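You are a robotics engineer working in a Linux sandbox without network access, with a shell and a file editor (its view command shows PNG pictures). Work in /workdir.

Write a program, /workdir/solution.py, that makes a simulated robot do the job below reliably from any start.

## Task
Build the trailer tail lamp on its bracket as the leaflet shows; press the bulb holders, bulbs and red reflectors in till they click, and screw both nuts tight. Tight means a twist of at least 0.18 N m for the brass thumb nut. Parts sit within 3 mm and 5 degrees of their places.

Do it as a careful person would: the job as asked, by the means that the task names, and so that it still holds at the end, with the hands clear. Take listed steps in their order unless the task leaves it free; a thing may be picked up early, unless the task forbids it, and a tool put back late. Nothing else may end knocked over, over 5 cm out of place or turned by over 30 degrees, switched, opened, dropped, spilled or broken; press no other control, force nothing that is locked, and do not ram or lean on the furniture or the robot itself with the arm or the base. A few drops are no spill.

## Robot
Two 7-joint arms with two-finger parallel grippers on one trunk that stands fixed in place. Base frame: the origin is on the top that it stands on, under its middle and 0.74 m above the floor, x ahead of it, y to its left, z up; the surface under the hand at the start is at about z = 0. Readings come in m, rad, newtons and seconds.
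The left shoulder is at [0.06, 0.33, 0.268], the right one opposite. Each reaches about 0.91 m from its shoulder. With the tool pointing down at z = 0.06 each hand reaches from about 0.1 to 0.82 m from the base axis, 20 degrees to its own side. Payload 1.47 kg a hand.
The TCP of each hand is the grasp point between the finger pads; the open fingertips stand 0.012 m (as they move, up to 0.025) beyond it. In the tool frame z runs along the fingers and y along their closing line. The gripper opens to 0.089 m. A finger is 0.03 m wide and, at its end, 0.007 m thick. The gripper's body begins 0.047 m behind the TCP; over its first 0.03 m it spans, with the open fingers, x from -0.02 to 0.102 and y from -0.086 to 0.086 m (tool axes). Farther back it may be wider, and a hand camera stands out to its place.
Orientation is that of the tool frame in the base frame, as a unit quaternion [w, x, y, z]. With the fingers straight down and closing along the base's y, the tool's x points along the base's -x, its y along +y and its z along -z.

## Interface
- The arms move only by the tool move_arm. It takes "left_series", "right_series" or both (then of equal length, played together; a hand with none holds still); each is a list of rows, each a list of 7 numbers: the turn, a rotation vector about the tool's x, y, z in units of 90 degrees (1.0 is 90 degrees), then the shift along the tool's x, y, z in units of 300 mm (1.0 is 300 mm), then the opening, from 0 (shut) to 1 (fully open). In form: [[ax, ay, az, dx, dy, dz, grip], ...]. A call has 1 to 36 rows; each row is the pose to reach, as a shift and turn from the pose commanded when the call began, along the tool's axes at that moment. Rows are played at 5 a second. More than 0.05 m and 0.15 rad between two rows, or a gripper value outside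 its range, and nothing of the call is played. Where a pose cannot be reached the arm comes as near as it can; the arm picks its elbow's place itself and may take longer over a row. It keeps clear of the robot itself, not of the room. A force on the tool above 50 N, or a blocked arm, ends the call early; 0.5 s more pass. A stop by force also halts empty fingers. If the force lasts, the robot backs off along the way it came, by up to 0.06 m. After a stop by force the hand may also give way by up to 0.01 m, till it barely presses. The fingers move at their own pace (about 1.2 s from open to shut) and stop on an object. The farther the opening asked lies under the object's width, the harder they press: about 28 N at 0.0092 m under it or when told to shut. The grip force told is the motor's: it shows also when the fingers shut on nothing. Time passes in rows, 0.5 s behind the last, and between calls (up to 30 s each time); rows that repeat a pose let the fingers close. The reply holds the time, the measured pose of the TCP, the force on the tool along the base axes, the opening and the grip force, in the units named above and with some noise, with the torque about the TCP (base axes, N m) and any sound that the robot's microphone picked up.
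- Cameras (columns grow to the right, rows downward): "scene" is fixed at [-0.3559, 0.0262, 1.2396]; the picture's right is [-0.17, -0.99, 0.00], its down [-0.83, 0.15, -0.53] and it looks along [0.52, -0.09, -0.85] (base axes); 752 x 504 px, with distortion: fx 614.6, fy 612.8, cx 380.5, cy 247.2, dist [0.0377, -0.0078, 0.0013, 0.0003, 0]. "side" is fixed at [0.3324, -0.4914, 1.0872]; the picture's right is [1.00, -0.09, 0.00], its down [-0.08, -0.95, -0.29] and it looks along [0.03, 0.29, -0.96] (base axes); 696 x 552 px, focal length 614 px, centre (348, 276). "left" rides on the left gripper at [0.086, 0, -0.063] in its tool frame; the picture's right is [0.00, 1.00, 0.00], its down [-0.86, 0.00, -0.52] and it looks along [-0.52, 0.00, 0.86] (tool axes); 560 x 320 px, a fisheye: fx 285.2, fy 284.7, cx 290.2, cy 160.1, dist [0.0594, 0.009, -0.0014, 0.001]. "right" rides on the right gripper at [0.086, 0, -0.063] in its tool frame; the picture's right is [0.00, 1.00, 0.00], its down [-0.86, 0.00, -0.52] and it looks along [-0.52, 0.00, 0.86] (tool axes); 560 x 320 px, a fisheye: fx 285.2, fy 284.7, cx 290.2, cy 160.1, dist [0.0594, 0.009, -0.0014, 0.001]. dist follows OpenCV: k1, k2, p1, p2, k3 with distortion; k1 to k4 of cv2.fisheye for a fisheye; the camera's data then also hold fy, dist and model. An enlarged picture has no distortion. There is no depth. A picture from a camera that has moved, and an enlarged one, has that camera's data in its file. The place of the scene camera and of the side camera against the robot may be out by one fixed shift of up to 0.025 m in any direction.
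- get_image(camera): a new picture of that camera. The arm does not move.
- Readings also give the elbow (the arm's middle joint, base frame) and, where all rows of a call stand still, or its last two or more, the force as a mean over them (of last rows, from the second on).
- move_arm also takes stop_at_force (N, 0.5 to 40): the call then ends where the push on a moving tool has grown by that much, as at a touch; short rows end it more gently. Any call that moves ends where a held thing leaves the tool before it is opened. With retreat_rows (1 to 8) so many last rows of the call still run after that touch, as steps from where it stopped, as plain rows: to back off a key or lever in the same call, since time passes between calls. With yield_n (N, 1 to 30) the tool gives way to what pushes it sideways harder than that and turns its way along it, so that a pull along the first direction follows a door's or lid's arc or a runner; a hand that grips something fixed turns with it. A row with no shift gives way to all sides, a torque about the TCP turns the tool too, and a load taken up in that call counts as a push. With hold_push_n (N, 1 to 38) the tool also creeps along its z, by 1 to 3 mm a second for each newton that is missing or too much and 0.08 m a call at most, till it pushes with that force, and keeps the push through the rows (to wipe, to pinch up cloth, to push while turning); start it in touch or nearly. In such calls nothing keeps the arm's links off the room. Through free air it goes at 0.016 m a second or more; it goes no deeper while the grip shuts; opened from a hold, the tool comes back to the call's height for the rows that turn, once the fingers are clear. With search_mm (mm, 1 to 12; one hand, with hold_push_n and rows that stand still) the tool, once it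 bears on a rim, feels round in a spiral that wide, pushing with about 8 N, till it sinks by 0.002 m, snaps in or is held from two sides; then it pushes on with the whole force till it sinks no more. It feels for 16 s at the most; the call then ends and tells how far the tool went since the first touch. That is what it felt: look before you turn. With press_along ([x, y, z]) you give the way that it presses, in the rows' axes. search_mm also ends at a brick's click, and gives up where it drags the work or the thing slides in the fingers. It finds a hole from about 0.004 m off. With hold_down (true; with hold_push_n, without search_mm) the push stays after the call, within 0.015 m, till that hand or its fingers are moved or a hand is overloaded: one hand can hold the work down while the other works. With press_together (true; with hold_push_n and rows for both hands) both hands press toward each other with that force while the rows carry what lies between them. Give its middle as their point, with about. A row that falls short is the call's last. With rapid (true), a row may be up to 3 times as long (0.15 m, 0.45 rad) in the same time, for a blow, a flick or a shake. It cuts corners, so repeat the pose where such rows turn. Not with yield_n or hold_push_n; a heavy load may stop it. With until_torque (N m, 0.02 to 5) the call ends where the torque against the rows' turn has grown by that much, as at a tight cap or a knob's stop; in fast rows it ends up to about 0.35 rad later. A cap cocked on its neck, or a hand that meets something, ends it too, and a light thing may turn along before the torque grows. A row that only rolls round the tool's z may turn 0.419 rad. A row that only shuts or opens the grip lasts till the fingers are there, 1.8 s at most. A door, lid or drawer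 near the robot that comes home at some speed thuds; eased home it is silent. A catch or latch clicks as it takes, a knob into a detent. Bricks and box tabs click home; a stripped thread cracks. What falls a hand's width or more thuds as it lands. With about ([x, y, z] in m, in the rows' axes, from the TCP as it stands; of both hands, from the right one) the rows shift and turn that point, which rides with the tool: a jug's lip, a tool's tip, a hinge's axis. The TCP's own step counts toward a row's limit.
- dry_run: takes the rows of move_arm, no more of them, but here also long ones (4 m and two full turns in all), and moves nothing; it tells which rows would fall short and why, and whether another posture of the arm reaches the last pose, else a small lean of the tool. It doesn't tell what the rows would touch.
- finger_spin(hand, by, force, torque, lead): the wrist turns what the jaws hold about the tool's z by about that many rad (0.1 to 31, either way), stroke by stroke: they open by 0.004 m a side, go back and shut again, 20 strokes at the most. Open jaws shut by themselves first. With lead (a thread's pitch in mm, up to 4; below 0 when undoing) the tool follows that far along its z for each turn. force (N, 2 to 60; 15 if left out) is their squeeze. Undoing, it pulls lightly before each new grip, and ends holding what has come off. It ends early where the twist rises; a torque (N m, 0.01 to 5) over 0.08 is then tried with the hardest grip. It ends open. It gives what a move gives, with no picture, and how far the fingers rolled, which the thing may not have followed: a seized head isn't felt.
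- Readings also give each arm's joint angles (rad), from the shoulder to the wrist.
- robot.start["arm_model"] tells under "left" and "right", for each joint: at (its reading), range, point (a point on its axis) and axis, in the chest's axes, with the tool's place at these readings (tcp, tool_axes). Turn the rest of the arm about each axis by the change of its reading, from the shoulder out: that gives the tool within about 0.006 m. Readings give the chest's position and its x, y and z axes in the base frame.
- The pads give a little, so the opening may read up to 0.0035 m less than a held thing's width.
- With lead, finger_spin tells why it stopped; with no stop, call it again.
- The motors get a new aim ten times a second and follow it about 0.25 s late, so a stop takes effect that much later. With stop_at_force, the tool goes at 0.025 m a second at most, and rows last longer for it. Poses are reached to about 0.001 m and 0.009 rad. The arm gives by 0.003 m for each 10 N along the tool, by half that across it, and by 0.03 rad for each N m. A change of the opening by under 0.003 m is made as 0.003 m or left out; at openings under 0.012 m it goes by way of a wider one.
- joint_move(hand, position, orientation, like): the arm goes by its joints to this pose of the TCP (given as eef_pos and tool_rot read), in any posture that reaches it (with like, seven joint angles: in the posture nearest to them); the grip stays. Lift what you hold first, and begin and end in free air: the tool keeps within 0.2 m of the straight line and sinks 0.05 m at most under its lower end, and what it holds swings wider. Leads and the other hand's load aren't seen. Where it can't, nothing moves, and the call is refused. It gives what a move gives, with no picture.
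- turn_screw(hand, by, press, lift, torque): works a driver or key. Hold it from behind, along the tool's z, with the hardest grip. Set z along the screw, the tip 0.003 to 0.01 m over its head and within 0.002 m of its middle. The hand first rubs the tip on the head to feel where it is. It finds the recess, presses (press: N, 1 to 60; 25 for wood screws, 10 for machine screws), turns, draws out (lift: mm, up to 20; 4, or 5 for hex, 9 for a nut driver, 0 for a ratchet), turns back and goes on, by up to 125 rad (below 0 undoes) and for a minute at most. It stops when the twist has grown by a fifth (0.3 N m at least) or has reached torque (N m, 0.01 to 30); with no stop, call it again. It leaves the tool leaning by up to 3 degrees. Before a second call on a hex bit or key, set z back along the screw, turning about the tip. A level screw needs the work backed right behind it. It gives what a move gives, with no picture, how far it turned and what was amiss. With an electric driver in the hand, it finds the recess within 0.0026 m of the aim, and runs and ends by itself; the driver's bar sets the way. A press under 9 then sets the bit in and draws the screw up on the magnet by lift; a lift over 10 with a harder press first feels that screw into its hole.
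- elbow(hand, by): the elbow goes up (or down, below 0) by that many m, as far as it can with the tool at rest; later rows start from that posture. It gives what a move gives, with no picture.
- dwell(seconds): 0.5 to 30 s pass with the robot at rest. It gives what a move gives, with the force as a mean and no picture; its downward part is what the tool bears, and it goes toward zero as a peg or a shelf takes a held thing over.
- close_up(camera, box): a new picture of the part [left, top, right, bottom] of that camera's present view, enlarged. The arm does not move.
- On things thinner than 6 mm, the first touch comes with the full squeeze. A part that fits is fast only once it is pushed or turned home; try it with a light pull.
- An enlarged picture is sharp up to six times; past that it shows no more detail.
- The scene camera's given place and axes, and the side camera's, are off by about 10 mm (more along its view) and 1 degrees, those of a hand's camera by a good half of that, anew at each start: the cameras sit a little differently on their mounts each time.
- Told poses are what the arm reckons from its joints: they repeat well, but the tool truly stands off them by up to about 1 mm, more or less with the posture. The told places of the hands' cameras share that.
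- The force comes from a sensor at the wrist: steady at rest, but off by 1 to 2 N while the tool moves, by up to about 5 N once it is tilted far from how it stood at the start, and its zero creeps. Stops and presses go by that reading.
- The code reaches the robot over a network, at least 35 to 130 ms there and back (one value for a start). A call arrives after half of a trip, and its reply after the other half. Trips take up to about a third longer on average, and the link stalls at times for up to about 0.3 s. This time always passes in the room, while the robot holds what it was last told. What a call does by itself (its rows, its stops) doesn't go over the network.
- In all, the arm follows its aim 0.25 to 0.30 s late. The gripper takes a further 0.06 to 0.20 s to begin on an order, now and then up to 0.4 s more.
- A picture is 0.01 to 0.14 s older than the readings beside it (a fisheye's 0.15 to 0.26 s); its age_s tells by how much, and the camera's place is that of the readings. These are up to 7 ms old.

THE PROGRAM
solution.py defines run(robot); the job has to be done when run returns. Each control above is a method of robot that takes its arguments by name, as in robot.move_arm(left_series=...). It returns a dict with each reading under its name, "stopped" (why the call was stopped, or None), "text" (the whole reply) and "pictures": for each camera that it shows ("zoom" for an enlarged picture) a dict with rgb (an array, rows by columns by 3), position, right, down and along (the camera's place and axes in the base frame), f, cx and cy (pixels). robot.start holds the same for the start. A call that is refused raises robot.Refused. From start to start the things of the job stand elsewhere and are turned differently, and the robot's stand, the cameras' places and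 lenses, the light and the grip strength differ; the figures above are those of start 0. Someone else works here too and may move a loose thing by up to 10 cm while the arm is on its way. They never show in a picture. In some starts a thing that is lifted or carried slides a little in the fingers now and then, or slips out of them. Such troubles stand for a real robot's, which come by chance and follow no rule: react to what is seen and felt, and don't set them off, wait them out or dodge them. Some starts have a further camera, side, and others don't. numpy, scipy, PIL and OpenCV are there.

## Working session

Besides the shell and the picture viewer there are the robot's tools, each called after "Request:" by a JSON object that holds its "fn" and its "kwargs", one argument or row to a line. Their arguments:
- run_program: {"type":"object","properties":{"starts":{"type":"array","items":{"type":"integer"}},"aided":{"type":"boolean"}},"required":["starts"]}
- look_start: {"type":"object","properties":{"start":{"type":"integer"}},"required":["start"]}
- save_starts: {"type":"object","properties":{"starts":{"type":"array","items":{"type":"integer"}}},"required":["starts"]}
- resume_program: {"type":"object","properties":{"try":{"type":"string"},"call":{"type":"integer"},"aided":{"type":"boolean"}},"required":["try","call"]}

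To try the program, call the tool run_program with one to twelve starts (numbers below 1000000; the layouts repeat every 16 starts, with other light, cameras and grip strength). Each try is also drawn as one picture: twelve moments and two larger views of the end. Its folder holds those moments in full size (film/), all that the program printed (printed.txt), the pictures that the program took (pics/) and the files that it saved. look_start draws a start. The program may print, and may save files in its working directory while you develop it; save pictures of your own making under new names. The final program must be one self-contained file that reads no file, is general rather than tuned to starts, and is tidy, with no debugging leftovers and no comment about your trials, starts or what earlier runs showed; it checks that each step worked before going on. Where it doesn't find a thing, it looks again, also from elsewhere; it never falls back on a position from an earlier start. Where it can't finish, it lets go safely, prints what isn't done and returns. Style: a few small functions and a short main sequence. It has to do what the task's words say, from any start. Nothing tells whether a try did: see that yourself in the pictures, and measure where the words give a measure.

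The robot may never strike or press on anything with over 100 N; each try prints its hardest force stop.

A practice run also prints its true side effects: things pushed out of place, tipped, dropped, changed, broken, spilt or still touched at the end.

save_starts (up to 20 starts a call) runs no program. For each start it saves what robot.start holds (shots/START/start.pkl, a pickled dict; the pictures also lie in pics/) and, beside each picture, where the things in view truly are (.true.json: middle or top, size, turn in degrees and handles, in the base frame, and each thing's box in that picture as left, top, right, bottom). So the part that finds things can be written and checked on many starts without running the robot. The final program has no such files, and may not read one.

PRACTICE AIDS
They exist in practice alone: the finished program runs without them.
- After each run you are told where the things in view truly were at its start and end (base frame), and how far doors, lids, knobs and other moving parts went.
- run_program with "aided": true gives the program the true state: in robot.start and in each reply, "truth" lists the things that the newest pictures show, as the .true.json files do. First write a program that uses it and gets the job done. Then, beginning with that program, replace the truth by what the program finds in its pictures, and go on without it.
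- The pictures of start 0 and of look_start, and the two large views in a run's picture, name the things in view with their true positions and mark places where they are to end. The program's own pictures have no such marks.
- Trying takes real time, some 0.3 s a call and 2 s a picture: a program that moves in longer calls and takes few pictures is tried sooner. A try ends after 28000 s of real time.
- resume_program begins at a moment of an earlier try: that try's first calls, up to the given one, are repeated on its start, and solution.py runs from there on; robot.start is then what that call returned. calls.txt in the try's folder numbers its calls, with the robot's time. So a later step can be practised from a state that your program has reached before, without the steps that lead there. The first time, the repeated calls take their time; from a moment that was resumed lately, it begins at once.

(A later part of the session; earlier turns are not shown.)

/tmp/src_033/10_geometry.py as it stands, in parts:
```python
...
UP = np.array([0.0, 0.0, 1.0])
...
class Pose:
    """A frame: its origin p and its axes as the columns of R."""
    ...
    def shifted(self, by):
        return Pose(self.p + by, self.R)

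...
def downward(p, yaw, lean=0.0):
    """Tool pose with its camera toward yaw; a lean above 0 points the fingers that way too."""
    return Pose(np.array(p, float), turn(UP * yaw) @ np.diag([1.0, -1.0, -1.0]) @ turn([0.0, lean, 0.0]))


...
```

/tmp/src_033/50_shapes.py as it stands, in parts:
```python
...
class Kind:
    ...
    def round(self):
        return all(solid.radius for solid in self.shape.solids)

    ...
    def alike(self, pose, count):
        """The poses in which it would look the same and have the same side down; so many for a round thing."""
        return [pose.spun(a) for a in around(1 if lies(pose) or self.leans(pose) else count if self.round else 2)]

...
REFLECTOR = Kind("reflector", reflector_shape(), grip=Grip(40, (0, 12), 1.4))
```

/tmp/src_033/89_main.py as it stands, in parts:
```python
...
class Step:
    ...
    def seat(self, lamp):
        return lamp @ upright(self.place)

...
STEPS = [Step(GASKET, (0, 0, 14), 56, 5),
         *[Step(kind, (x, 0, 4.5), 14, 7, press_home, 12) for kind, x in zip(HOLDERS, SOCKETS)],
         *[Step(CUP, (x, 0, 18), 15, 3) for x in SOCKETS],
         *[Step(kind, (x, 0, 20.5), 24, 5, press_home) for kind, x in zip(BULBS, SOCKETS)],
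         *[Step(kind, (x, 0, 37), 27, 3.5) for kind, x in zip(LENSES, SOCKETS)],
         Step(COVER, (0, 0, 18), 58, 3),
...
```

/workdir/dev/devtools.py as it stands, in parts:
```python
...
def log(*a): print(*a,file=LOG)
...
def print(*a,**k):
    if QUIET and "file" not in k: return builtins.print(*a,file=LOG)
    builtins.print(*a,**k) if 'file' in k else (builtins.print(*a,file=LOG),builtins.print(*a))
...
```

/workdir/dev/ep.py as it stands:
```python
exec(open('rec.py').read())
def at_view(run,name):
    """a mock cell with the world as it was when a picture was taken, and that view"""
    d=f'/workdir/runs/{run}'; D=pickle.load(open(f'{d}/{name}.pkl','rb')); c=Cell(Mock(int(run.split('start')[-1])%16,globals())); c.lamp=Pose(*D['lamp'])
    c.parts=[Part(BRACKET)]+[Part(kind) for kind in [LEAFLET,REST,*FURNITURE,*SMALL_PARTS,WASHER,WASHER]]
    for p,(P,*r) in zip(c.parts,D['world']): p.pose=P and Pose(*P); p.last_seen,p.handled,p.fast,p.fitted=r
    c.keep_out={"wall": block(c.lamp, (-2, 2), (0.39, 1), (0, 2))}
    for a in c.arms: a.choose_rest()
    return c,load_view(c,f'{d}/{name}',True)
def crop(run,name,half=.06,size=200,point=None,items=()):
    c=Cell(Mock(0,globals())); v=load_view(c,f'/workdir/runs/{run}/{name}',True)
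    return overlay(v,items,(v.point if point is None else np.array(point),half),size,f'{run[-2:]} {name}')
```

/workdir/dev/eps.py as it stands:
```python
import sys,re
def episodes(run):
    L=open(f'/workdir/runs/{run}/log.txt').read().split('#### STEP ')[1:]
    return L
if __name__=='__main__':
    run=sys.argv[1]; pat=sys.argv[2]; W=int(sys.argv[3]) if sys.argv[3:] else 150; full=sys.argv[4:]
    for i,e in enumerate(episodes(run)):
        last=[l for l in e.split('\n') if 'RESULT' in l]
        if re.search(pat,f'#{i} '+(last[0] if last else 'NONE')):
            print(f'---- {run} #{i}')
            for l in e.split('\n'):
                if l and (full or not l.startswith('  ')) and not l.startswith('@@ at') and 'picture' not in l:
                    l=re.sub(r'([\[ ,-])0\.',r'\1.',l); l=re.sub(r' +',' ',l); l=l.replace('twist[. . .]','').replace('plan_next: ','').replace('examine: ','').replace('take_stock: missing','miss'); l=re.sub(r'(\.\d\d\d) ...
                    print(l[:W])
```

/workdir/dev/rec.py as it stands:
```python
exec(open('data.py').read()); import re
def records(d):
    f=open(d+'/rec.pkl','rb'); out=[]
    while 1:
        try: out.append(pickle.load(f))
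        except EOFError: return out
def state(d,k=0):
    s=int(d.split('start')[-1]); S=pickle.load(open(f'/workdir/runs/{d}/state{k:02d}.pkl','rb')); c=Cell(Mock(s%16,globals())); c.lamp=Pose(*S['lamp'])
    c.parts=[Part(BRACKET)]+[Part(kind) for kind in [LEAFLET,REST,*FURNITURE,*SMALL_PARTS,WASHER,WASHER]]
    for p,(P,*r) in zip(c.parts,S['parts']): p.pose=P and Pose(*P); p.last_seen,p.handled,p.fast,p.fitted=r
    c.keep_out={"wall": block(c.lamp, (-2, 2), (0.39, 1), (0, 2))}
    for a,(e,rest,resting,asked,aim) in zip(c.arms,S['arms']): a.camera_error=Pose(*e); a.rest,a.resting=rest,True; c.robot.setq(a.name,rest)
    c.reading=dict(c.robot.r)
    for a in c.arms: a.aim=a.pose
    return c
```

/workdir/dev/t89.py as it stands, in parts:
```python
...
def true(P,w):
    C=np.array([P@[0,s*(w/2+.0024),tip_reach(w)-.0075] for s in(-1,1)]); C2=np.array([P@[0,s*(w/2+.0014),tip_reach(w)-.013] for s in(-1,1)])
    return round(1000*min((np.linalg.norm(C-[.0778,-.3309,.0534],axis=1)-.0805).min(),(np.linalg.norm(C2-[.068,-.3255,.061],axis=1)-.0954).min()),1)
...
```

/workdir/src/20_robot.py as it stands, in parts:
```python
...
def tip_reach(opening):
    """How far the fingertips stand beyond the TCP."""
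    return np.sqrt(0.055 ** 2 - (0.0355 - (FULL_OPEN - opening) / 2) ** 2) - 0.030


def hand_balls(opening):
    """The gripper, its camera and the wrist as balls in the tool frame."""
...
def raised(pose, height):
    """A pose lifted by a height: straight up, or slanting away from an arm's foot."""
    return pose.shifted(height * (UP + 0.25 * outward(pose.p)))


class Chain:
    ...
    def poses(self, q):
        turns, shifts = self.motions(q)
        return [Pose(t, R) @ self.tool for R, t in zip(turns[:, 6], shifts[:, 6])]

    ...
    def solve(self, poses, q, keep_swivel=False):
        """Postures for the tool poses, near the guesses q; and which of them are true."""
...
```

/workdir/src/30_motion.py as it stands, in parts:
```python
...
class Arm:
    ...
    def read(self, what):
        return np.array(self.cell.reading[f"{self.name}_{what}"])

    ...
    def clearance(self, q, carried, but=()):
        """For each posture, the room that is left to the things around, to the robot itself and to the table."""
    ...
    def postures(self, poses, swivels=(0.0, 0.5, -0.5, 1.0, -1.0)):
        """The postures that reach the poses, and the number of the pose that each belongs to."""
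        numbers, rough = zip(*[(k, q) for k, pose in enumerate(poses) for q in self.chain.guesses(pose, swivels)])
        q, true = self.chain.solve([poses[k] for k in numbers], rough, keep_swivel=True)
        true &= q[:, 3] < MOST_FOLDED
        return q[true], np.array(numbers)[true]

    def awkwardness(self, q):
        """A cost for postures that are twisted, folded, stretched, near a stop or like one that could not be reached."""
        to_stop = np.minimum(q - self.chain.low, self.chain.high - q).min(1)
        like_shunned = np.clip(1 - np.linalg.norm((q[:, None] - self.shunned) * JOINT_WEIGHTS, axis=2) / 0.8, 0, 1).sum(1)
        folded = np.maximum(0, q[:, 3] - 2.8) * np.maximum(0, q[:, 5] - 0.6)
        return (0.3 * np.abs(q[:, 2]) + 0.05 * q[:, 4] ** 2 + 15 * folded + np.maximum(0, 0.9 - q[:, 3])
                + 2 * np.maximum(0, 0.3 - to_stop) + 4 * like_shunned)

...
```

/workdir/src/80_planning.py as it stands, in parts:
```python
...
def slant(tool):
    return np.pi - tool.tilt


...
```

```bash
cd /workdir/dev; python3 eps.py 037_start129 "#17 " 200 full | sed 's/| hunches.*//' | uniq | sed -n 22,80p; cat ../src/60_seeing.py
```

```text
check_load: v0967 shift [-. -.7 -. ] turn [. .001 . ] edges .26
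lamp_in: shift [-.510 .247 -.087] yaw -.002 tilt .002
 [968] 2091s move_ r p[.221,-.37,.108] F[.4,-.3,-.6] w0.025 
 [969] 2093s move_ r {'stop_at_force': 3.5} p[.221,-.370,.101] F[.5,-.6,-.3] w0.025 
 [970] 2094s move_ r {'stop_at_force': 3.5} p[.221,-.370,.100] F[.7,-.5,.3] w0.025 stopped in row 2 (right hand): FORCE
 [971] 2098s move_ r {'hold_push_n': 7,'yield_n': 1} p[.221,-.370,.100] F[.9,-1.7,5.5] w0.025 
 [972] 2100s move_ r {'hold_push_n': 1.5,'yield_n': 1} p[.220,-.370,.100] F[.4,-.4,-.4] w0.025 
 [973] 2106s move_ r {'hold_push_n': 7,'search_mm': 3} p[.22,-.369,.092] F[.4,-.6,.4] w0.025 the right tool went since the first touch: [-.000,.000,-.000] | stopped in row 16 (right hand): it sank and
 [974] 2108s move_ r {'hold_push_n': 1.5,'yield_n': 1} p[.22,-.369,.092] F[-.1,-.4,3.2] w0.025 
 [975] 2109s move_ r p[.22,-.369,.091] F[.6,-.4,.1] w0.035 
 [976] 2111s move_ r p[.221,-.370,.151] F[.9,-.2,.0] w0.035 
check_seat: nut {'v0978': [.89, .89, .89, .26]} (array([-.9, -1.3, 8. ]), np.float64(0.0)) 
 [979] 2113s move_ r p[.221,-.370,.150] F[.6,-.4,-.1] w0.035 
 [980] 2114s joint r p[.220,-.369,.139] F[.9,-.4,.2] w0.035 
 [981] 2115s move_ r p[.220,-.369,.114] F[.8,-.2,.2] w0.035 
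 [982] 2116s move_ r p[.220,-.369,.089] F[.7,.0,.2] w0.035 
 [983] 2180s finge r {'by': 12.56670614359172,'lead': 1.25,'torque': .25} p[.219,-.372,.086] F[.9,-.3,-.1] w0.038 fingers rolled: 7.016 | strokes: 9
 [984] 2181s move_ r p[.219,-.372,.086] F[1.0,-.2,-.1] w0.035 
 [985] 2183s move_ r p[.219,-.371,.113] F[.8,-.4,-.2] w0.035 right hand out of reach,approached as far as the arm can: row 3 (row 3: joint 5,7 at its end (1 is at the shoulder); short by .014 m and .0
the right arm cannot get there; trying again
 [986] 2184s move_ l p[.328,.476,.691] F[.5,.2,-.1] w0.035 
 [987] 2188s move_ r p[.22,-.369,.139] F[.9,-.4,-.2] w0.035 
 [988] 2190s move_ r p[.22,-.369,.139] F[.7,-.3,-.3] w0.035 
 [989] 2190s joint r p[.22,-.369,.139] F[.9,-.4,-.2] w0.035 
 [990] 2191s move_ r p[.22,-.369,.114] F[1.1,-.4,-.1] w0.035 
 [991] 2192s move_ r p[.219,-.369,.089] F[.8,-.3,.2] w0.035 
 [992] 2193s move_ r p[.220,-.37,.089] F[.9,-.4,-.1] w0.035 
 [993] 2194s move_ r p[.219,-.369,.089] F[.7,-.5,-.5] w0.035 
 [994] 2258s finge r {'by': 12.56670614359172,'lead': 1.25,'torque': .25} p[.219,-.372,.086] F[.9,-.2,-.4] w0.038 fingers rolled: 7.016 | strokes: 9
 [995] 2259s move_ r p[.219,-.372,.086] F[.8,.0,-.5] w0.035 
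 [996] 2260s move_ r p[.219,-.371,.112] F[1.1,.0,-.5] w0.035 right hand out of reach,approached as far as the arm can: row 3 (row 3: joint 5,7 at its end (1 is at the shoulder); short by .014 m and .0
the right arm cannot get there; trying again
 [997] 2261s move_ l p[.328,.476,.691] F[.4,.4,-.1] w0.035 
 [998] 2265s move_ r p[.219,-.37,.139] F[.9,.0,-.3] w0.035 
 [999] 2266s move_ r p[.219,-.370,.139] F[.9,-.1,-.4] w0.035 
 [1000] 2267s joint r p[.219,-.37,.139] F[.9,.0,-.3] w0.035 
 [1001] 2268s move_ r p[.219,-.369,.114] F[.9,-.3,-.2] w0.035 
 [1002] 2269s move_ r p[.219,-.369,.089] F[.5,-.1,-.4] w0.035 
 [1003] 2336s finge r {'by': 12.56670614359172,'lead': 1.25,'torque': .25} p[.219,-.371,.086] F[1.1,-.1,-.5] w0.038 fingers rolled: 7.016 | strokes: 9
 [1004] 2337s move_ r p[.219,-.371,.086] F[1.1,-.1,-.5] w0.036 
 [1005] 2338s move_ r p[.219,-.371,.120] F[1.1,-.1,-.7] w0.036 right hand out of reach,approached as far as the arm can: row 3 (row 3: joint 5,7 at its end (1 is at the shoulder); short by .007 m and 
the right arm cannot get there; trying again
 [1006] 2339s move_ l p[.328,.476,.691] F[.2,-.1,.0] w0.035 
 [1007] 2343s move_ r p[.220,-.370,.138] F[1.0,-.2,-.7] w0.036 
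 [1008] 2344s move_ r p[.220,-.370,.138] F[1.1,.2,-.5] w0.036 
 [1009] 2345s joint r p[.220,-.37,.139] F[1.1,.0,-.6] w0.036 
 [1010] 2346s move_ r p[.219,-.369,.114] F[1.0,-.1,-.4] w0.036 
 [1011] 2347s move_ r p[.219,-.369,.089] F[1.2,.0,-.4] w0.036 
 [1012] 2348s move_ r p[.220,-.369,.089] F[.9,-.3,-.6] w0.036 
 [1013] 2349s move_ r p[.220,-.369,.089] F[1.1,-.1,-.6] w0.036 
 [1014] 2413s finge r {'by': 12.56670614359172,'lead': 1.25,'torque': .25} p[.219,-.372,.086] F[1.0,.0,-.5] w0.038 fingers rolled: 7.016 | strokes: 9
 [1015] 2415s move_ r p[.219,-.372,.086] F[1.0,-.2,-.5] w0.035 
 [1016] 2416s move_ r p[.219,-.371,.112] F[1.0,-.1,-.8] w0.035 right hand out of reach,approached as far as the arm can: row 3 (row 3: joint 5,7 at its end (1 is at the shoulder); short by .014 m and 
the right arm cannot get there; trying again
 [1017] 2417s move_ l p[.328,.476,.691] F[.3,-.3,-.2] w0.035 
 [1018] 2421s move_ r p[.219,-.370,.139] F[.9,-.2,-.4] w0.035 
 [1019] 2422s move_ r p[.220,-.37,.139] F[1.0,-.1,-.6] w0.035 
 [1020] 2423s joint r p[.220,-.37,.139] F[1.2,.0,-.3] w0.035 
 [1021] 2424s move_ r p[.219,-.369,.114] F[.6,-.2,-.4] w0.035 
# ---------------------------------------------------------------- finding shapes in pictures

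def sample(image, pixels):
    pixels = np.float32(pixels)
    return cv2.remap(image, pixels[..., 0], pixels[..., 1], cv2.INTER_LINEAR, borderMode=cv2.BORDER_REPLICATE)


def match_edges(view, shape, pose, reach, blocks):
    """The picture's edge next to each visible edge point of the shape, up to some metres off.

    Gives the points, the normal of the plane through the eye and that edge, and how clear the edge is (0 to 1).
    """
    eye = view.camera.p
    points, directions = shape.edges(pose.inverse() @ eye)
    points, directions = pose @ points, directions @ pose.R.T
    seen = view.sees(points, blocks, 0.001)
    points, directions = points[seen], directions[seen]
    if not len(points):
        return points, points, np.zeros(0), 0.0
    at = view.pixels(points)
    along = unit(view.pixels(points + 1e-4 * directions) - at)
    across = along[:, ::-1] * [1, -1]
    span = np.maximum(reach * view.f / np.linalg.norm(points - eye, axis=1), 1.2)
    steps = np.linspace(-1.2, 1.2, 2 * int(min(span.max(), 20)) + 9)
    spots = at[:, None] + (span[:, None] * steps)[..., None] * across[:, None]
    slope, stray = (np.linalg.norm(sample(view.image, spots + way) - sample(view.image, spots - way), axis=2) / 2
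                    for way in (across[:, None], along[:, None]))
    clear = np.clip((slope ** 2 - 4 * stray ** 2) / (slope ** 2 + 1.0), 0.0, 1.0)
    a, b, c = slope[:, :-2], slope[:, 1:-1], slope[:, 2:]
    clear = clear[:, 1:-1] * ((b >= a) & (b > c))
    best = np.arange(len(at)), np.argmax(clear * b ** 0.3 * np.exp(-steps[1:-1] ** 2), 1)
    shift = steps[1:-1][best[1]] + (steps[1] - steps[0]) * np.clip(0.5 * (a - c)[best] / np.minimum((a - 2 * b + c)[best], -1e-9), -1, 1)
    found = at + (span * shift)[:, None] * across
    return points, unit(np.cross(view.rays(found), view.rays(found + along))), clear[best], seen.mean()


def fit(views, shape, pose, spread, reaches, blocks=(), axes=np.eye(3)):
    """Move a shape till its edges lie on those in the views. The spread tells how far it may be off: shifts and turns along the axes."""
    start, change, stiffness = pose, np.zeros(6), np.diag(np.array(spread) ** -2.0)
    for reach in reaches:
        terms = []
        for view in views:
            points, normals, clear, _ = match_edges(view, shape, pose, reach, blocks)
            sight = points - view.camera.p
            terms.append((np.c_[normals @ axes, np.cross(points - pose.p, normals) @ axes], (sight * normals).sum(1),
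                          clear * min(1.0, 60 / (len(clear) + 1)), 0.25 * np.maximum(reach, 1.5 * np.linalg.norm(sight, axis=1) / view.f)))
        rows, misses, weights, noises = (np.concatenate(x) for x in zip(*terms))
        step = np.zeros(6)
        for width in (4.0, 2.0, 1.5, 1.0, 1.0):
            w = weights / (noises ** 2 + ((misses + rows @ step) / width) ** 2)
            step = -np.linalg.solve((rows.T * w) @ rows + stiffness, (rows.T * w) @ misses + stiffness @ change)
        change += step
        pose = start.nudged(np.r_[axes @ change[:3], axes @ change[3:]])
    return pose


def likeness(view, shape, pose, blocks=()):
    """How well the picture shows the shape in this pose (0 to 1), and what share of it is in sight.

    Its edges must show, also those that run crosswise to the most, and so must each of its colours.
    """
    _, normals, clear, share = match_edges(view, shape, pose, 0.2 * shape.step, blocks)
    if not share:
        return 0.0, 0.0
    crosswise, colours = clear[np.abs(normals @ np.linalg.eigh(normals.T @ normals)[1][:, 2]) < 0.7], []
    for colour, spots in shape.spots(pose.inverse() @ view.camera.p).items():
        spots = (pose @ spots)[view.sees(pose @ spots, blocks)]
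        colours.append(view.look_up(view.colour(colour), spots).mean() if len(spots) else 0.5)
    return min(clear.mean(), 0.25 + crosswise.sum() / max(len(crosswise), 1)) * min(1.0, 0.25 + min(colours)), share


def coloured_rays(view, colour, size, stride):
    """Rays down to where the picture shows a colour, and edges within some distance; each falls by one."""
    wide = int(size * view.scale) + 1
    patch = cv2.dilate(view.colour(colour), np.ones((2 * stride + 1,) * 2)) > 0.5
    patch &= cv2.blur(np.abs(view.grain(1.0)), (wide, wide)) > 0.12
    rays = view.rays(np.argwhere(patch[::stride, ::stride])[:, ::-1] * stride)
    rays = rays[unit(rays)[:, 2] < -0.45]
    return rays / -rays[:, 2:]


def guesses(view, shape, stance, yaws, blocks, count, within, floors=()):
    """Rough poses for a thing that rests in a stance on the bench or on a floor: where its colours and edges suit the picture."""
    (colour, main), eye = next(iter(shape.spots(stance.inverse() @ UP).items())), view.camera.p
    size, stride = np.ptp(shape.skin, axis=0).max(), max(1, round(0.9 * shape.step * view.scale))
    anchor = main[np.argmin(np.linalg.norm(main - main.mean(0), axis=1))]
    rays, fall = coloured_rays(view, colour, min(2 * size, 0.11), stride), eye[2] - (stance @ anchor)[2]
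    spots = eye + rays * fall
    for floor in sorted(floors, key=lambda b: b.top):
        higher = eye + rays * (fall - max(0.0, floor.top - (stance @ shape.skin)[:, 2].min()))
        spots = np.where(floor.under(higher)[:, None], higher, spots)
    spots = spots[within.distance(spots) < 0]
    spots, found, chosen = spots[view.sees(spots, blocks)], [], []
    for yaw in yaws:
        pose = upright([0, 0, 0], yaw) @ stance
        pose, good, paint = pose.shifted(-(pose @ anchor)), spots, np.ones(len(spots))
        for name, places in shape.spots(pose.inverse() @ UP).items():
            paint = np.minimum(paint, view.look_up(view.colour(name), good, pose @ places).mean(1))
            good, paint = good[paint > 0.45], paint[paint > 0.45]
        tiles = np.floor(good[:, :2] / (size + 0.04)) @ [1, 1000]
        for tile in np.unique(tiles):
            here, middle = good[tiles == tile], good[tiles == tile].mean(0)
            points, directions = (x[::1 + len(x) // 70] @ pose.R.T for x in shape.edges(pose.shifted(middle).inverse() @ eye))
            along = unit(np.subtract(*view.pixels(points + pose.p + middle + [1e-4 * directions, 0 * directions]))) @ [1, -1j]
            edges = (view.look_up(view.grain(0.5 * stride), here, points + pose.p) @ np.complex64(-along ** 2)).real / (len(points) + 1)
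            score = edges * np.minimum(1.0, 0.25 + paint[tiles == tile])
            for _ in range(2):
                k = np.argmax(score)
                found.append((score[k], pose.shifted(here[k])))
                score[np.linalg.norm(here - here[k], axis=1) < min(0.6 * size, 0.02)] = 0.0
    for score, pose in sorted(found, key=lambda f: -f[0]):
        if score > 0.25 and len(chosen) < count and all(np.abs(pose @ shape.skin - p @ shape.skin).max() > 3 * shape.step for p in chosen):
            chosen.append(pose)
    return chosen
```

```bash
cd /workdir/dev; export OMP_NUM_THREADS=1 OPENBLAS_NUM_THREADS=1; cat t96.py | head -20; cat > t98.py <<'EOF'
exec(open('t89.py').read().split('for d in')[0])
for r in records('/workdir/runs/037_start129'):
    if r['n'] in (976,980,982,983,985,987,989): print(r['n'],r['control'],np.round(r['after'],2) if not isinstance(r['after'],dict) else r['after'])
c=state('037_start134',19); R=c.arms[1]; st=STEPS[19]; part=[p for p in c.parts if p.kind is REFLECTOR and not p.fitted][0]
print(c.lamp.p)
targets=REFLECTOR.alike(st.seat(c.lamp).shifted(UP*st.play),48); hand=np.r_[hand_balls(.049),hand_balls(.04)]; hand[hand[:,3]>.01,3]+=.003
for lean in (.2,.3,.39,.5):
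  for tx in (0,.003,.006,.009):
    axes=downward([0,0,0],0,-lean).R; tip=np.array([-tx,0,.0016+.015*np.sin(lean)]); hold=Pose(tip-tip_reach(.04)*axes[:,2],axes)
    tools=[t@hold for t in targets]; q,num=R.postures(tools); out=[]
    for qq,i in zip(q,num):
        if abs(tools[i].yaw+.3)>.7: continue
        Q,ok=R.chain.solve([raised(tools[i],.055*s) for s in(0,.1,.4,1)],[qq]*4)
        if not ok.all(): continue
        room=R.clearance(Q,hand,[part])[:,:2].T*1000; t=tools[i].shifted(-UP*st.play); b=t.shifted(UP*.008)
        out.append((min(room[0].min()+3,room[1].min()),round(tools[i].yaw,2),room.round(1).tolist(),[float(true(p,.04)) for p in (b,raised(b,.007))],R.awkwardness(Q).max().round(2)))
    print(lean,tx,*[o[1:] for o in sorted(out,key=lambda o:-o[0])[:1]])
EOF
timeout 550 python3 -u t98.py
```

```text
exec(open('ep.py').read())
c=Cell(Mock(6,globals())); ims=[]
for f in sorted(glob.glob('/workdir/runs/036_start118/*.other')):
    v=load_view(c,f[:-6],True); p,R,w=pickle.load(open(f,'rb')); P=Pose(p,R); h=hand_balls(w)
    H=.115*v.f/np.linalg.norm(v.point-v.camera.p); o=v.pixels(v.point)-H; k=520/2/H
    im=cv2.warpAffine(np.uint8(255*(v.rgb/255)**.55),np.array([[k,0,-o[0]*k],[0,k,-o[1]*k]]),(520,520),flags=cv2.INTER_CUBIC)
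    for b in h:
        if b[3]>.005:
            u=(v.pixels(P@b[:3])-o)*k; cv2.circle(im,tuple(u.astype(int).tolist()),int(b[3]*v.f*k/np.linalg.norm(P@b[:3]-v.camera.p)),(0,255,0),1,cv2.LINE_AA)
    for s in([.0305,.0235,-.0473],[.0305,-.0235,-.0473],[.0308,.041,-.0525]): cv2.circle(im,tuple(((v.pixels(P@s)-o)*k).astype(int).tolist()),3,(255,0,0),-1)
    ims.append(im)
tile(ims,3,'/tmp/a.png')
976 move_arm {'left': ([-0.482, -0.504, -0.005, 1.309, -0.01, 1.693, 0.01], 0.0357), 'right': ([0.52, -0.522, -0.529, 2.7, 2.822, -0.925, 1.421], 0.0354)}
980 joint_move {'left': ([-0.482, -0.504, -0.005, 1.311, -0.01, 1.693, 0.01], 0.0357), 'right': ([0.562, -0.517, -0.564, 2.726, 2.798, -0.89, 1.325], 0.0354)}
982 move_arm {'left': ([-0.482, -0.504, -0.005, 1.311, -0.01, 1.693, 0.01], 0.0357), 'right': ([0.59, -0.367, -0.649, 2.787, 2.793, -0.681, 1.293], 0.0354)}
983 finger_spin {'left': ([-0.482, -0.504, -0.005, 1.309, -0.01, 1.693, 0.01], 0.0357), 'right': ([-0.082, -0.26, -0.147, 2.77, 3.079, -0.63, 3.025], 0.0381)}
985 move_arm {'left': ([-0.482, -0.504, -0.005, 1.309, -0.01, 1.693, 0.01], 0.0357), 'right': ([-0.033, -0.342, -0.171, 2.744, 3.058, -0.737, 3.067], 0.0354)}
987 move_arm {'left': ([-0.482, -0.506, -0.007, 1.311, -0.01, 1.693, 0.01], 0.0357), 'right': ([0.604, -0.531, -0.599, 2.728, 2.779, -0.897, 1.349], 0.0354)}
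989 joint_move {'left': ([-0.482, -0.506, -0.007, 1.311, -0.01, 1.693, 0.01], 0.0357), 'right': ([0.602, -0.522, -0.59, 2.728, 2.779, -0.897, 1.36], 0.0354)}
[ 0.2196 -0.2505  0.    ]
0.2 0 (np.float64(0.26), [[5.6, 5.2, 6.3, 14.8], [-10.7, -7.6, -4.5, 4.5]], [-3.9, -4.5], np.float64(0.93))
0.2 0.003 (np.float64(-0.92), [[-6.2, -4.1, -6.2, 7.7], [-3.8, -4.0, -2.5, 8.7]], [-0.6, -1.0], np.float64(1.28))
0.2 0.006 (np.float64(-0.92), [[-5.1, -2.2, -4.4, 9.5], [-6.1, -6.4, -5.0, 5.7]], [-3.3, -3.9], np.float64(1.08))
0.2 0.009 (np.float64(-0.92), [[-3.8, -0.4, -2.7, 11.6], [-8.4, -8.7, -7.4, 1.5]], [-6.1, -6.7], np.float64(0.84))
0.3 0
0.3 0.003
0.3 0.006
0.3 0.009
0.39 0 (np.float64(-0.0), [[-1.1, 2.8, 7.2, 16.9], [3.4, 3.2, 3.7, 12.5]], [2.7, 2.5], np.float64(1.08))
0.39 0.003 (np.float64(-0.13), [[-0.4, 3.3, 6.7, 17.0], [4.3, 3.7, 4.1, 12.9]], [2.6, 2.4], np.float64(1.24))
0.39 0.006 (np.float64(-0.26), [[1.1, 2.8, 6.3, 17.1], [4.8, 4.0, 4.2, 12.8]], [2.4, 2.2], np.float64(1.06))
0.39 0.009 (np.float64(-0.39), [[0.8, 2.5, 5.9, 17.0], [5.1, 4.3, 4.5, 13.1]], [2.2, 2.0], np.float64(1.19))
0.5 0 (np.float64(-0.0), [[-7.9, -2.7, 4.8, 17.2], [4.0, 3.4, 4.5, 13.7]], [3.6, 3.5], np.float64(0.77))
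0.5 0.003 (np.float64(-0.0), [[-6.6, -2.3, 7.3, 19.0], [1.2, 0.6, 1.5, 10.8]], [0.8, 0.7], np.float64(0.82))
0.5 0.006 (np.float64(-0.0), [[-4.6, -1.2, 10.0, 21.1], [-1.5, -2.2, -1.4, 7.8]], [-1.9, -2.2], np.float64(0.78))
0.5 0.009 (np.float64(-0.26), [[-4.5, -1.2, 6.2, 18.9], [1.9, 1.2, 1.9, 10.9]], [0.5, 0.3], np.float64(0.81))
```

```bash
cd /workdir/dev; export OMP_NUM_THREADS=1 OPENBLAS_NUM_THREADS=1; cat > t99.py <<'EOF'
exec(open('t89.py').read().split('for d in')[0])
def true2(P,w):
    C=np.array([P@[0,s*(w/2+.0024),tip_reach(w)-.0075] for s in(-1,1)]); C2=np.array([P@[0,s*(w/2+.0014),tip_reach(w)-.013] for s in(-1,1)])
    return (1000*np.r_[np.linalg.norm(C-[.0778,-.3309,.0534],axis=1)-.0805,np.linalg.norm(C2-[.068,-.3255,.061],axis=1)-.0954]).round(1)
c=state('037_start134',19); R=c.arms[1]; L=c.arms[0]
print('134'); 
os.system("grep -h '^  \\[99[0-2]\\]' /workdir/runs/037_start134/log.txt; grep -h '^  \\[12[789][0-9]\\]\\|^  \\[130[0-9]\\]' /workdir/runs/037_start129/log.txt | cut -c1-170")
for d,ns in (('134',(989,992)),('129',range(1275,1302))):
  for r in records('/workdir/runs/037_start'+d):
    if r['n'] in ns:
        q,w=r['after']['right']; P=R.chain.poses(np.array([q]))[0]; print(d,r['n'],P.p,'sl %.2f yaw %.2f'%(slant(P),P.yaw),w,true2(P,w),(R.clearance(np.array([q]),hand_balls(w))*1000).round(1))
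st=STEPS[19]; part=[p for p in c.parts if p.kind is REFLECTOR and not p.fitted][0]
targets=REFLECTOR.alike(st.seat(c.lamp).shifted(UP*st.play),48); hand=np.r_[hand_balls(.049),hand_balls(.04)]; hand[hand[:,3]>.01,3]+=.003
for lean in (.3,.39,.5):
  for tx in (0,.006):
    axes=downward([0,0,0],0,-lean).R; tip=np.array([-tx,0,.0016+.015*np.sin(lean)]); hold=Pose(tip-tip_reach(.04)*axes[:,2],axes)
    tools=[t@hold for t in targets]; q,num=L.postures(tools); out=[]
    for qq,i in zip(q,num):
        if abs(tools[i].yaw+.3)>.7: continue
        Q,ok=L.chain.solve([raised(tools[i],.055*s) for s in(0,.1,.4,1)],[qq]*4)
        if not ok.all(): continue
        room=L.clearance(Q,hand,[part])[:,:2].T*1000
        out.append((min(room[0].min()+3,room[1].min()),round(tools[i].yaw,2),room.round(1).tolist(),L.awkwardness(Q).max().round(2)))
    print('left',lean,tx,len(q),*[o[1:] for o in sorted(out,key=lambda o:-o[0])[:1]])
EOF
timeout 550 python3 -u t99.py
```

```text
134
  [992] 2286s move_ r  p[0.1564,-0.3724,0.0565] F[-0.4,1.4,1.0] w0.0402 right hand out of reach,approached as far as the arm can: row 4 (row 4: the arm would meet the robot's body; short by 0.009 m and 0.0 rad)
  [1270] 3004s joint r  p[0.479,0.033,0.4225] F[1.6,1.0,-1.5] w0.0401 
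  [1271] 3006s joint r  p[0.467,-0.0623,0.2586] F[1.3,0.9,-1.1] w0.0401 
  [1272] 3007s joint r  p[0.397,-0.1815,0.1498] F[1.1,0.7,-0.7] w0.0401 
  [1273] 3009s joint r  p[0.287,-0.2864,0.1081] F[1.1,1.0,-0.2] w0.0401 
  [1274] 3010s joint r  p[0.1726,-0.5245,0.1092] F[1.3,0.7,-0.4] w0.0401 
  [1275] 3012s joint r  p[0.1667,-0.3767,0.0928] F[1.1,0.7,0.1] w0.0401 
  [1278] 3015s move_ r  p[0.1575,-0.3712,0.0519] F[1.3,0.6,-0.2] w0.0401 
  [1279] 3016s move_ r  p[0.1584,-0.3717,0.0519] F[1.2,0.8,-0.1] w0.0401 
  [1280] 3016s move_ r  p[0.1576,-0.3711,0.0519] F[1.2,0.8,0.0] w0.0401 
  [1281] 3018s move_ r {'stop_at_force': 3.5} p[0.1563,-0.3705,0.0441] F[1.1,0.8,-0.1] w0.0401 
  [1282] 3019s move_ r {'stop_at_force': 3.5} p[0.1562,-0.3703,0.0415] F[1.1,0.5,0.4] w0.0401 stopped in row 4 (right hand): FORCE
  [1283] 3023s move_ r {'hold_push_n': 7,'yield_n': 1} p[0.1565,-0.3704,0.0414] F[0.3,0.2,7.4] w0.0401 
  [1284] 3025s move_ r {'hold_push_n': 1.5,'yield_n': 1} p[0.1566,-0.3704,0.0414] F[1.0,0.8,0.4] w0.0401 
  [1285] 3030s move_ r {'hold_push_n': 7,'search_mm': 3} p[0.1551,-0.37,0.0353] F[0.5,0.9,1.8] w0.0401 the right tool went since the first touch: [-0.0017,0.0005,-0.0059]
  [1286] 3032s move_ r {'hold_push_n': 1.5,'yield_n': 1} p[0.1551,-0.37,0.0353] F[0.7,1.0,1.4] w0.0401 
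  [1287] 3033s move_ r  p[0.1551,-0.3701,0.0353] F[1.3,0.8,0.2] w0.049 
  [1288] 3035s move_ r  p[0.1673,-0.3765,0.0922] F[1.3,0.7,0.0] w0.049 
  [1291] 3039s move_ r  p[0.1672,-0.3765,0.0925] F[1.2,0.6,0.1] w0.0156 
  [1292] 3040s joint r  p[0.1703,-0.3788,0.0973] F[1.2,1.1,0.1] w0.0156 
  [1293] 3041s move_ r  p[0.1612,-0.3741,0.0571] F[1.2,0.6,0.1] w0.0156 
  [1294] 3042s move_ r  p[0.1615,-0.3726,0.057] F[1.3,0.7,0.2] w0.0156 
  [1295] 3043s move_ r  p[0.1611,-0.3728,0.0559] F[1.2,0.7,0.1] w0.0156 
  [1296] 3045s move_ r {'stop_at_force': 3} p[0.1594,-0.3727,0.0487] F[1.1,0.7,1.0] w0.0156 stopped in row 6 (right hand): FORCE
  [1297] 3047s move_ r {'hold_push_n': 12,'yield_n': 1.2} p[0.1597,-0.3729,0.0482] F[0.3,1.1,12.4] w0.0156 
  [1298] 3050s move_ r {'hold_push_n': 17,'yield_n': 1.2} p[0.1598,-0.3728,0.0472] F[-0.1,1.3,19.4] w0.0156 
  [1299] 3053s move_ r {'hold_push_n': 22,'yield_n': 1.2} p[0.1593,-0.3725,0.0468] F[1.3,1.0,19.3] w0.016 heard: snap
  [1300] 3056s move_ r {'hold_push_n': 1.5,'yield_n': 1.2} p[0.1586,-0.3723,0.0473] F[0.7,0.8,4.0] w0.0156 
  [1301] 3058s move_ r  p[0.1702,-0.3773,0.096] F[1.1,0.7,0.0] w0.0156 
  [1304] 3061s joint r  p[0.1993,-0.4851,0.1053] F[1.3,0.6,0.0] w0.0156 
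  [1305] 3063s joint r  p[0.5546,-0.7443,0.3465] F[1.6,0.4,-0.9] w0.0156 
  [1306] 3065s joint r  p[0.4409,-0.7329,0.5467] F[1.4,-0.1,-0.7] w0.0156 
  [1307] 3067s joint r  p[0.328,-0.4765,0.6928] F[1.5,0.3,-1.0] w0.0156 
134 989 [ 0.1662 -0.3769  0.0921] sl 0.39 yaw -0.39 0.0402 [16.5 20.3 13.5 17.3] [[16.8 13.5 65.1]]
134 992 [ 0.1566 -0.3726  0.0567] sl 0.39 yaw -0.40 0.0402 [4.1 8.2 2.2 6.1] [[ 7.2  3.  29.7]]
129 1275 [ 0.167  -0.3771  0.0927] sl 0.39 yaw -0.39 0.0401 [17.3 21.3 14.4 18.3] [[16.8 14.3 65.6]]
129 1278 [ 0.1578 -0.3711  0.052 ] sl 0.39 yaw -0.39 0.0401 [5.6 9.  3.7 7. ] [[ 5.3  4.6 25. ]]
129 1279 [ 0.1581 -0.3714  0.0521] sl 0.40 yaw -0.39 0.0401 [5.8 9.3 3.9 7.3] [[ 4.9  4.8 25.1]]
129 1280 [ 0.1577 -0.3711  0.0518] sl 0.40 yaw -0.39 0.0401 [5.5 8.8 3.6 6.8] [[ 5.3  4.5 24.8]]
129 1281 [ 0.1562 -0.3704  0.0441] sl 0.39 yaw -0.39 0.0401 [5.8 9.1 3.8 7.1] [[ 3.2  5.  17.1]]
129 1282 [ 0.1565 -0.3708  0.0414] sl 0.39 yaw -0.39 0.0401 [ 7.  10.4  4.9  8.3] [[ 2.4  6.3 14.4]]
129 1283 [ 0.1566 -0.3703  0.0413] sl 0.40 yaw -0.39 0.0401 [ 6.9 10.   4.9  8. ] [[ 2.1  6.2 14.2]]
129 1284 [ 0.1566 -0.3705  0.0412] sl 0.40 yaw -0.39 0.0401 [ 6.9 10.3  4.9  8.3] [[ 2.2  6.2 14.1]]
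129 1285 [ 0.1555 -0.37    0.0353] sl 0.40 yaw -0.39 0.0401 [ 7.9 11.   5.7  8.9] [[0.4 7.3 8.1]]
129 1286 [ 0.1547 -0.3698  0.0354] sl 0.40 yaw -0.40 0.0401 [ 7.2 10.3  5.   8.1] [[0.9 6.7 8.2]]
129 1287 [ 0.1546 -0.3696  0.0353] sl 0.41 yaw -0.40 0.049 [ 8.  11.6  5.6  9.3] [[1.  7.6 9.1]]
129 1288 [ 0.1675 -0.3765  0.0924] sl 0.39 yaw -0.40 0.049 [19.1 23.2 15.9 20.1] [[16.  16.1 66.2]]
129 1291 [ 0.1676 -0.3768  0.0925] sl 0.39 yaw -0.40 0.0156 [16.2 17.8 13.6 15.1] [[18.5 13.1 64.4]]
129 1292 [ 0.1708 -0.3787  0.0973] sl 0.40 yaw -0.53 0.0156 [22.3 21.1 19.4 18.5] [[20.  17.3 69.2]]
129 1293 [ 0.1615 -0.3734  0.0574] sl 0.40 yaw -0.53 0.0156 [8.6 7.4 7.  5.9] [[ 6.3  6.3 29.2]]
129 1294 [ 0.1614 -0.3728  0.057 ] sl 0.40 yaw -0.53 0.0156 [8.3 7.  6.7 5.6] [[ 6.3  6.  28.9]]
129 1295 [ 0.1612 -0.3724  0.056 ] sl 0.40 yaw -0.51 0.0156 [8.1 6.9 6.4 5.5] [[ 6.3  5.9 27.9]]
129 1296 [ 0.1599 -0.3729  0.0486] sl 0.40 yaw -0.52 0.0156 [8.6 7.6 6.9 6.2] [[ 5.2  6.7 20.5]]
129 1297 [ 0.16   -0.3727  0.0481] sl 0.40 yaw -0.51 0.0156 [8.6 7.6 7.  6.2] [[ 4.8  6.8 20. ]]
129 1298 [ 0.1601 -0.3725  0.0475] sl 0.40 yaw -0.52 0.0156 [8.8 7.7 7.2 6.3] [[ 4.4  6.9 19.3]]
129 1299 [ 0.1594 -0.3724  0.0469] sl 0.40 yaw -0.52 0.016 [8.3 7.3 6.7 5.8] [[ 4.7  6.5 18.8]]
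129 1300 [ 0.1591 -0.3723  0.0472] sl 0.39 yaw -0.52 0.0156 [8.  7.  6.3 5.5] [[ 5.2  6.1 19.1]]
129 1301 [ 0.1701 -0.377   0.0957] sl 0.39 yaw -0.52 0.0156 [20.5 19.4 17.7 16.8] [[18.9 15.8 67.6]]
left 0.3 0 123 (np.float64(0.39), [[-2.2, -1.5, 1.5, 13.8], [-29.0, -29.6, -30.0, -34.4]], np.float64(0.33))
left 0.3 0.006 123 (np.float64(0.39), [[-2.3, 2.2, 6.7, 16.4], [-33.9, -34.5, -35.1, -37.8]], np.float64(0.34))
left 0.39 0 118 (np.float64(0.26), [[-2.7, -1.5, 2.9, 15.1], [-15.0, -13.9, -14.6, -26.9]], np.float64(0.25))
left 0.39 0.006 118 (np.float64(0.13), [[1.7, 5.0, 10.9, 20.4], [-20.1, -18.9, -18.0, -31.0]], np.float64(0.65))
left 0.5 0 118 (np.float64(0.26), [[-8.2, -5.2, 1.0, 15.2], [-2.6, -2.4, -5.3, -16.2]], np.float64(0.26))
left 0.5 0.006 118 (np.float64(0.26), [[-6.6, -2.0, 5.2, 18.5], [-7.8, -7.7, -9.2, -20.8]], np.float64(0.26))
```

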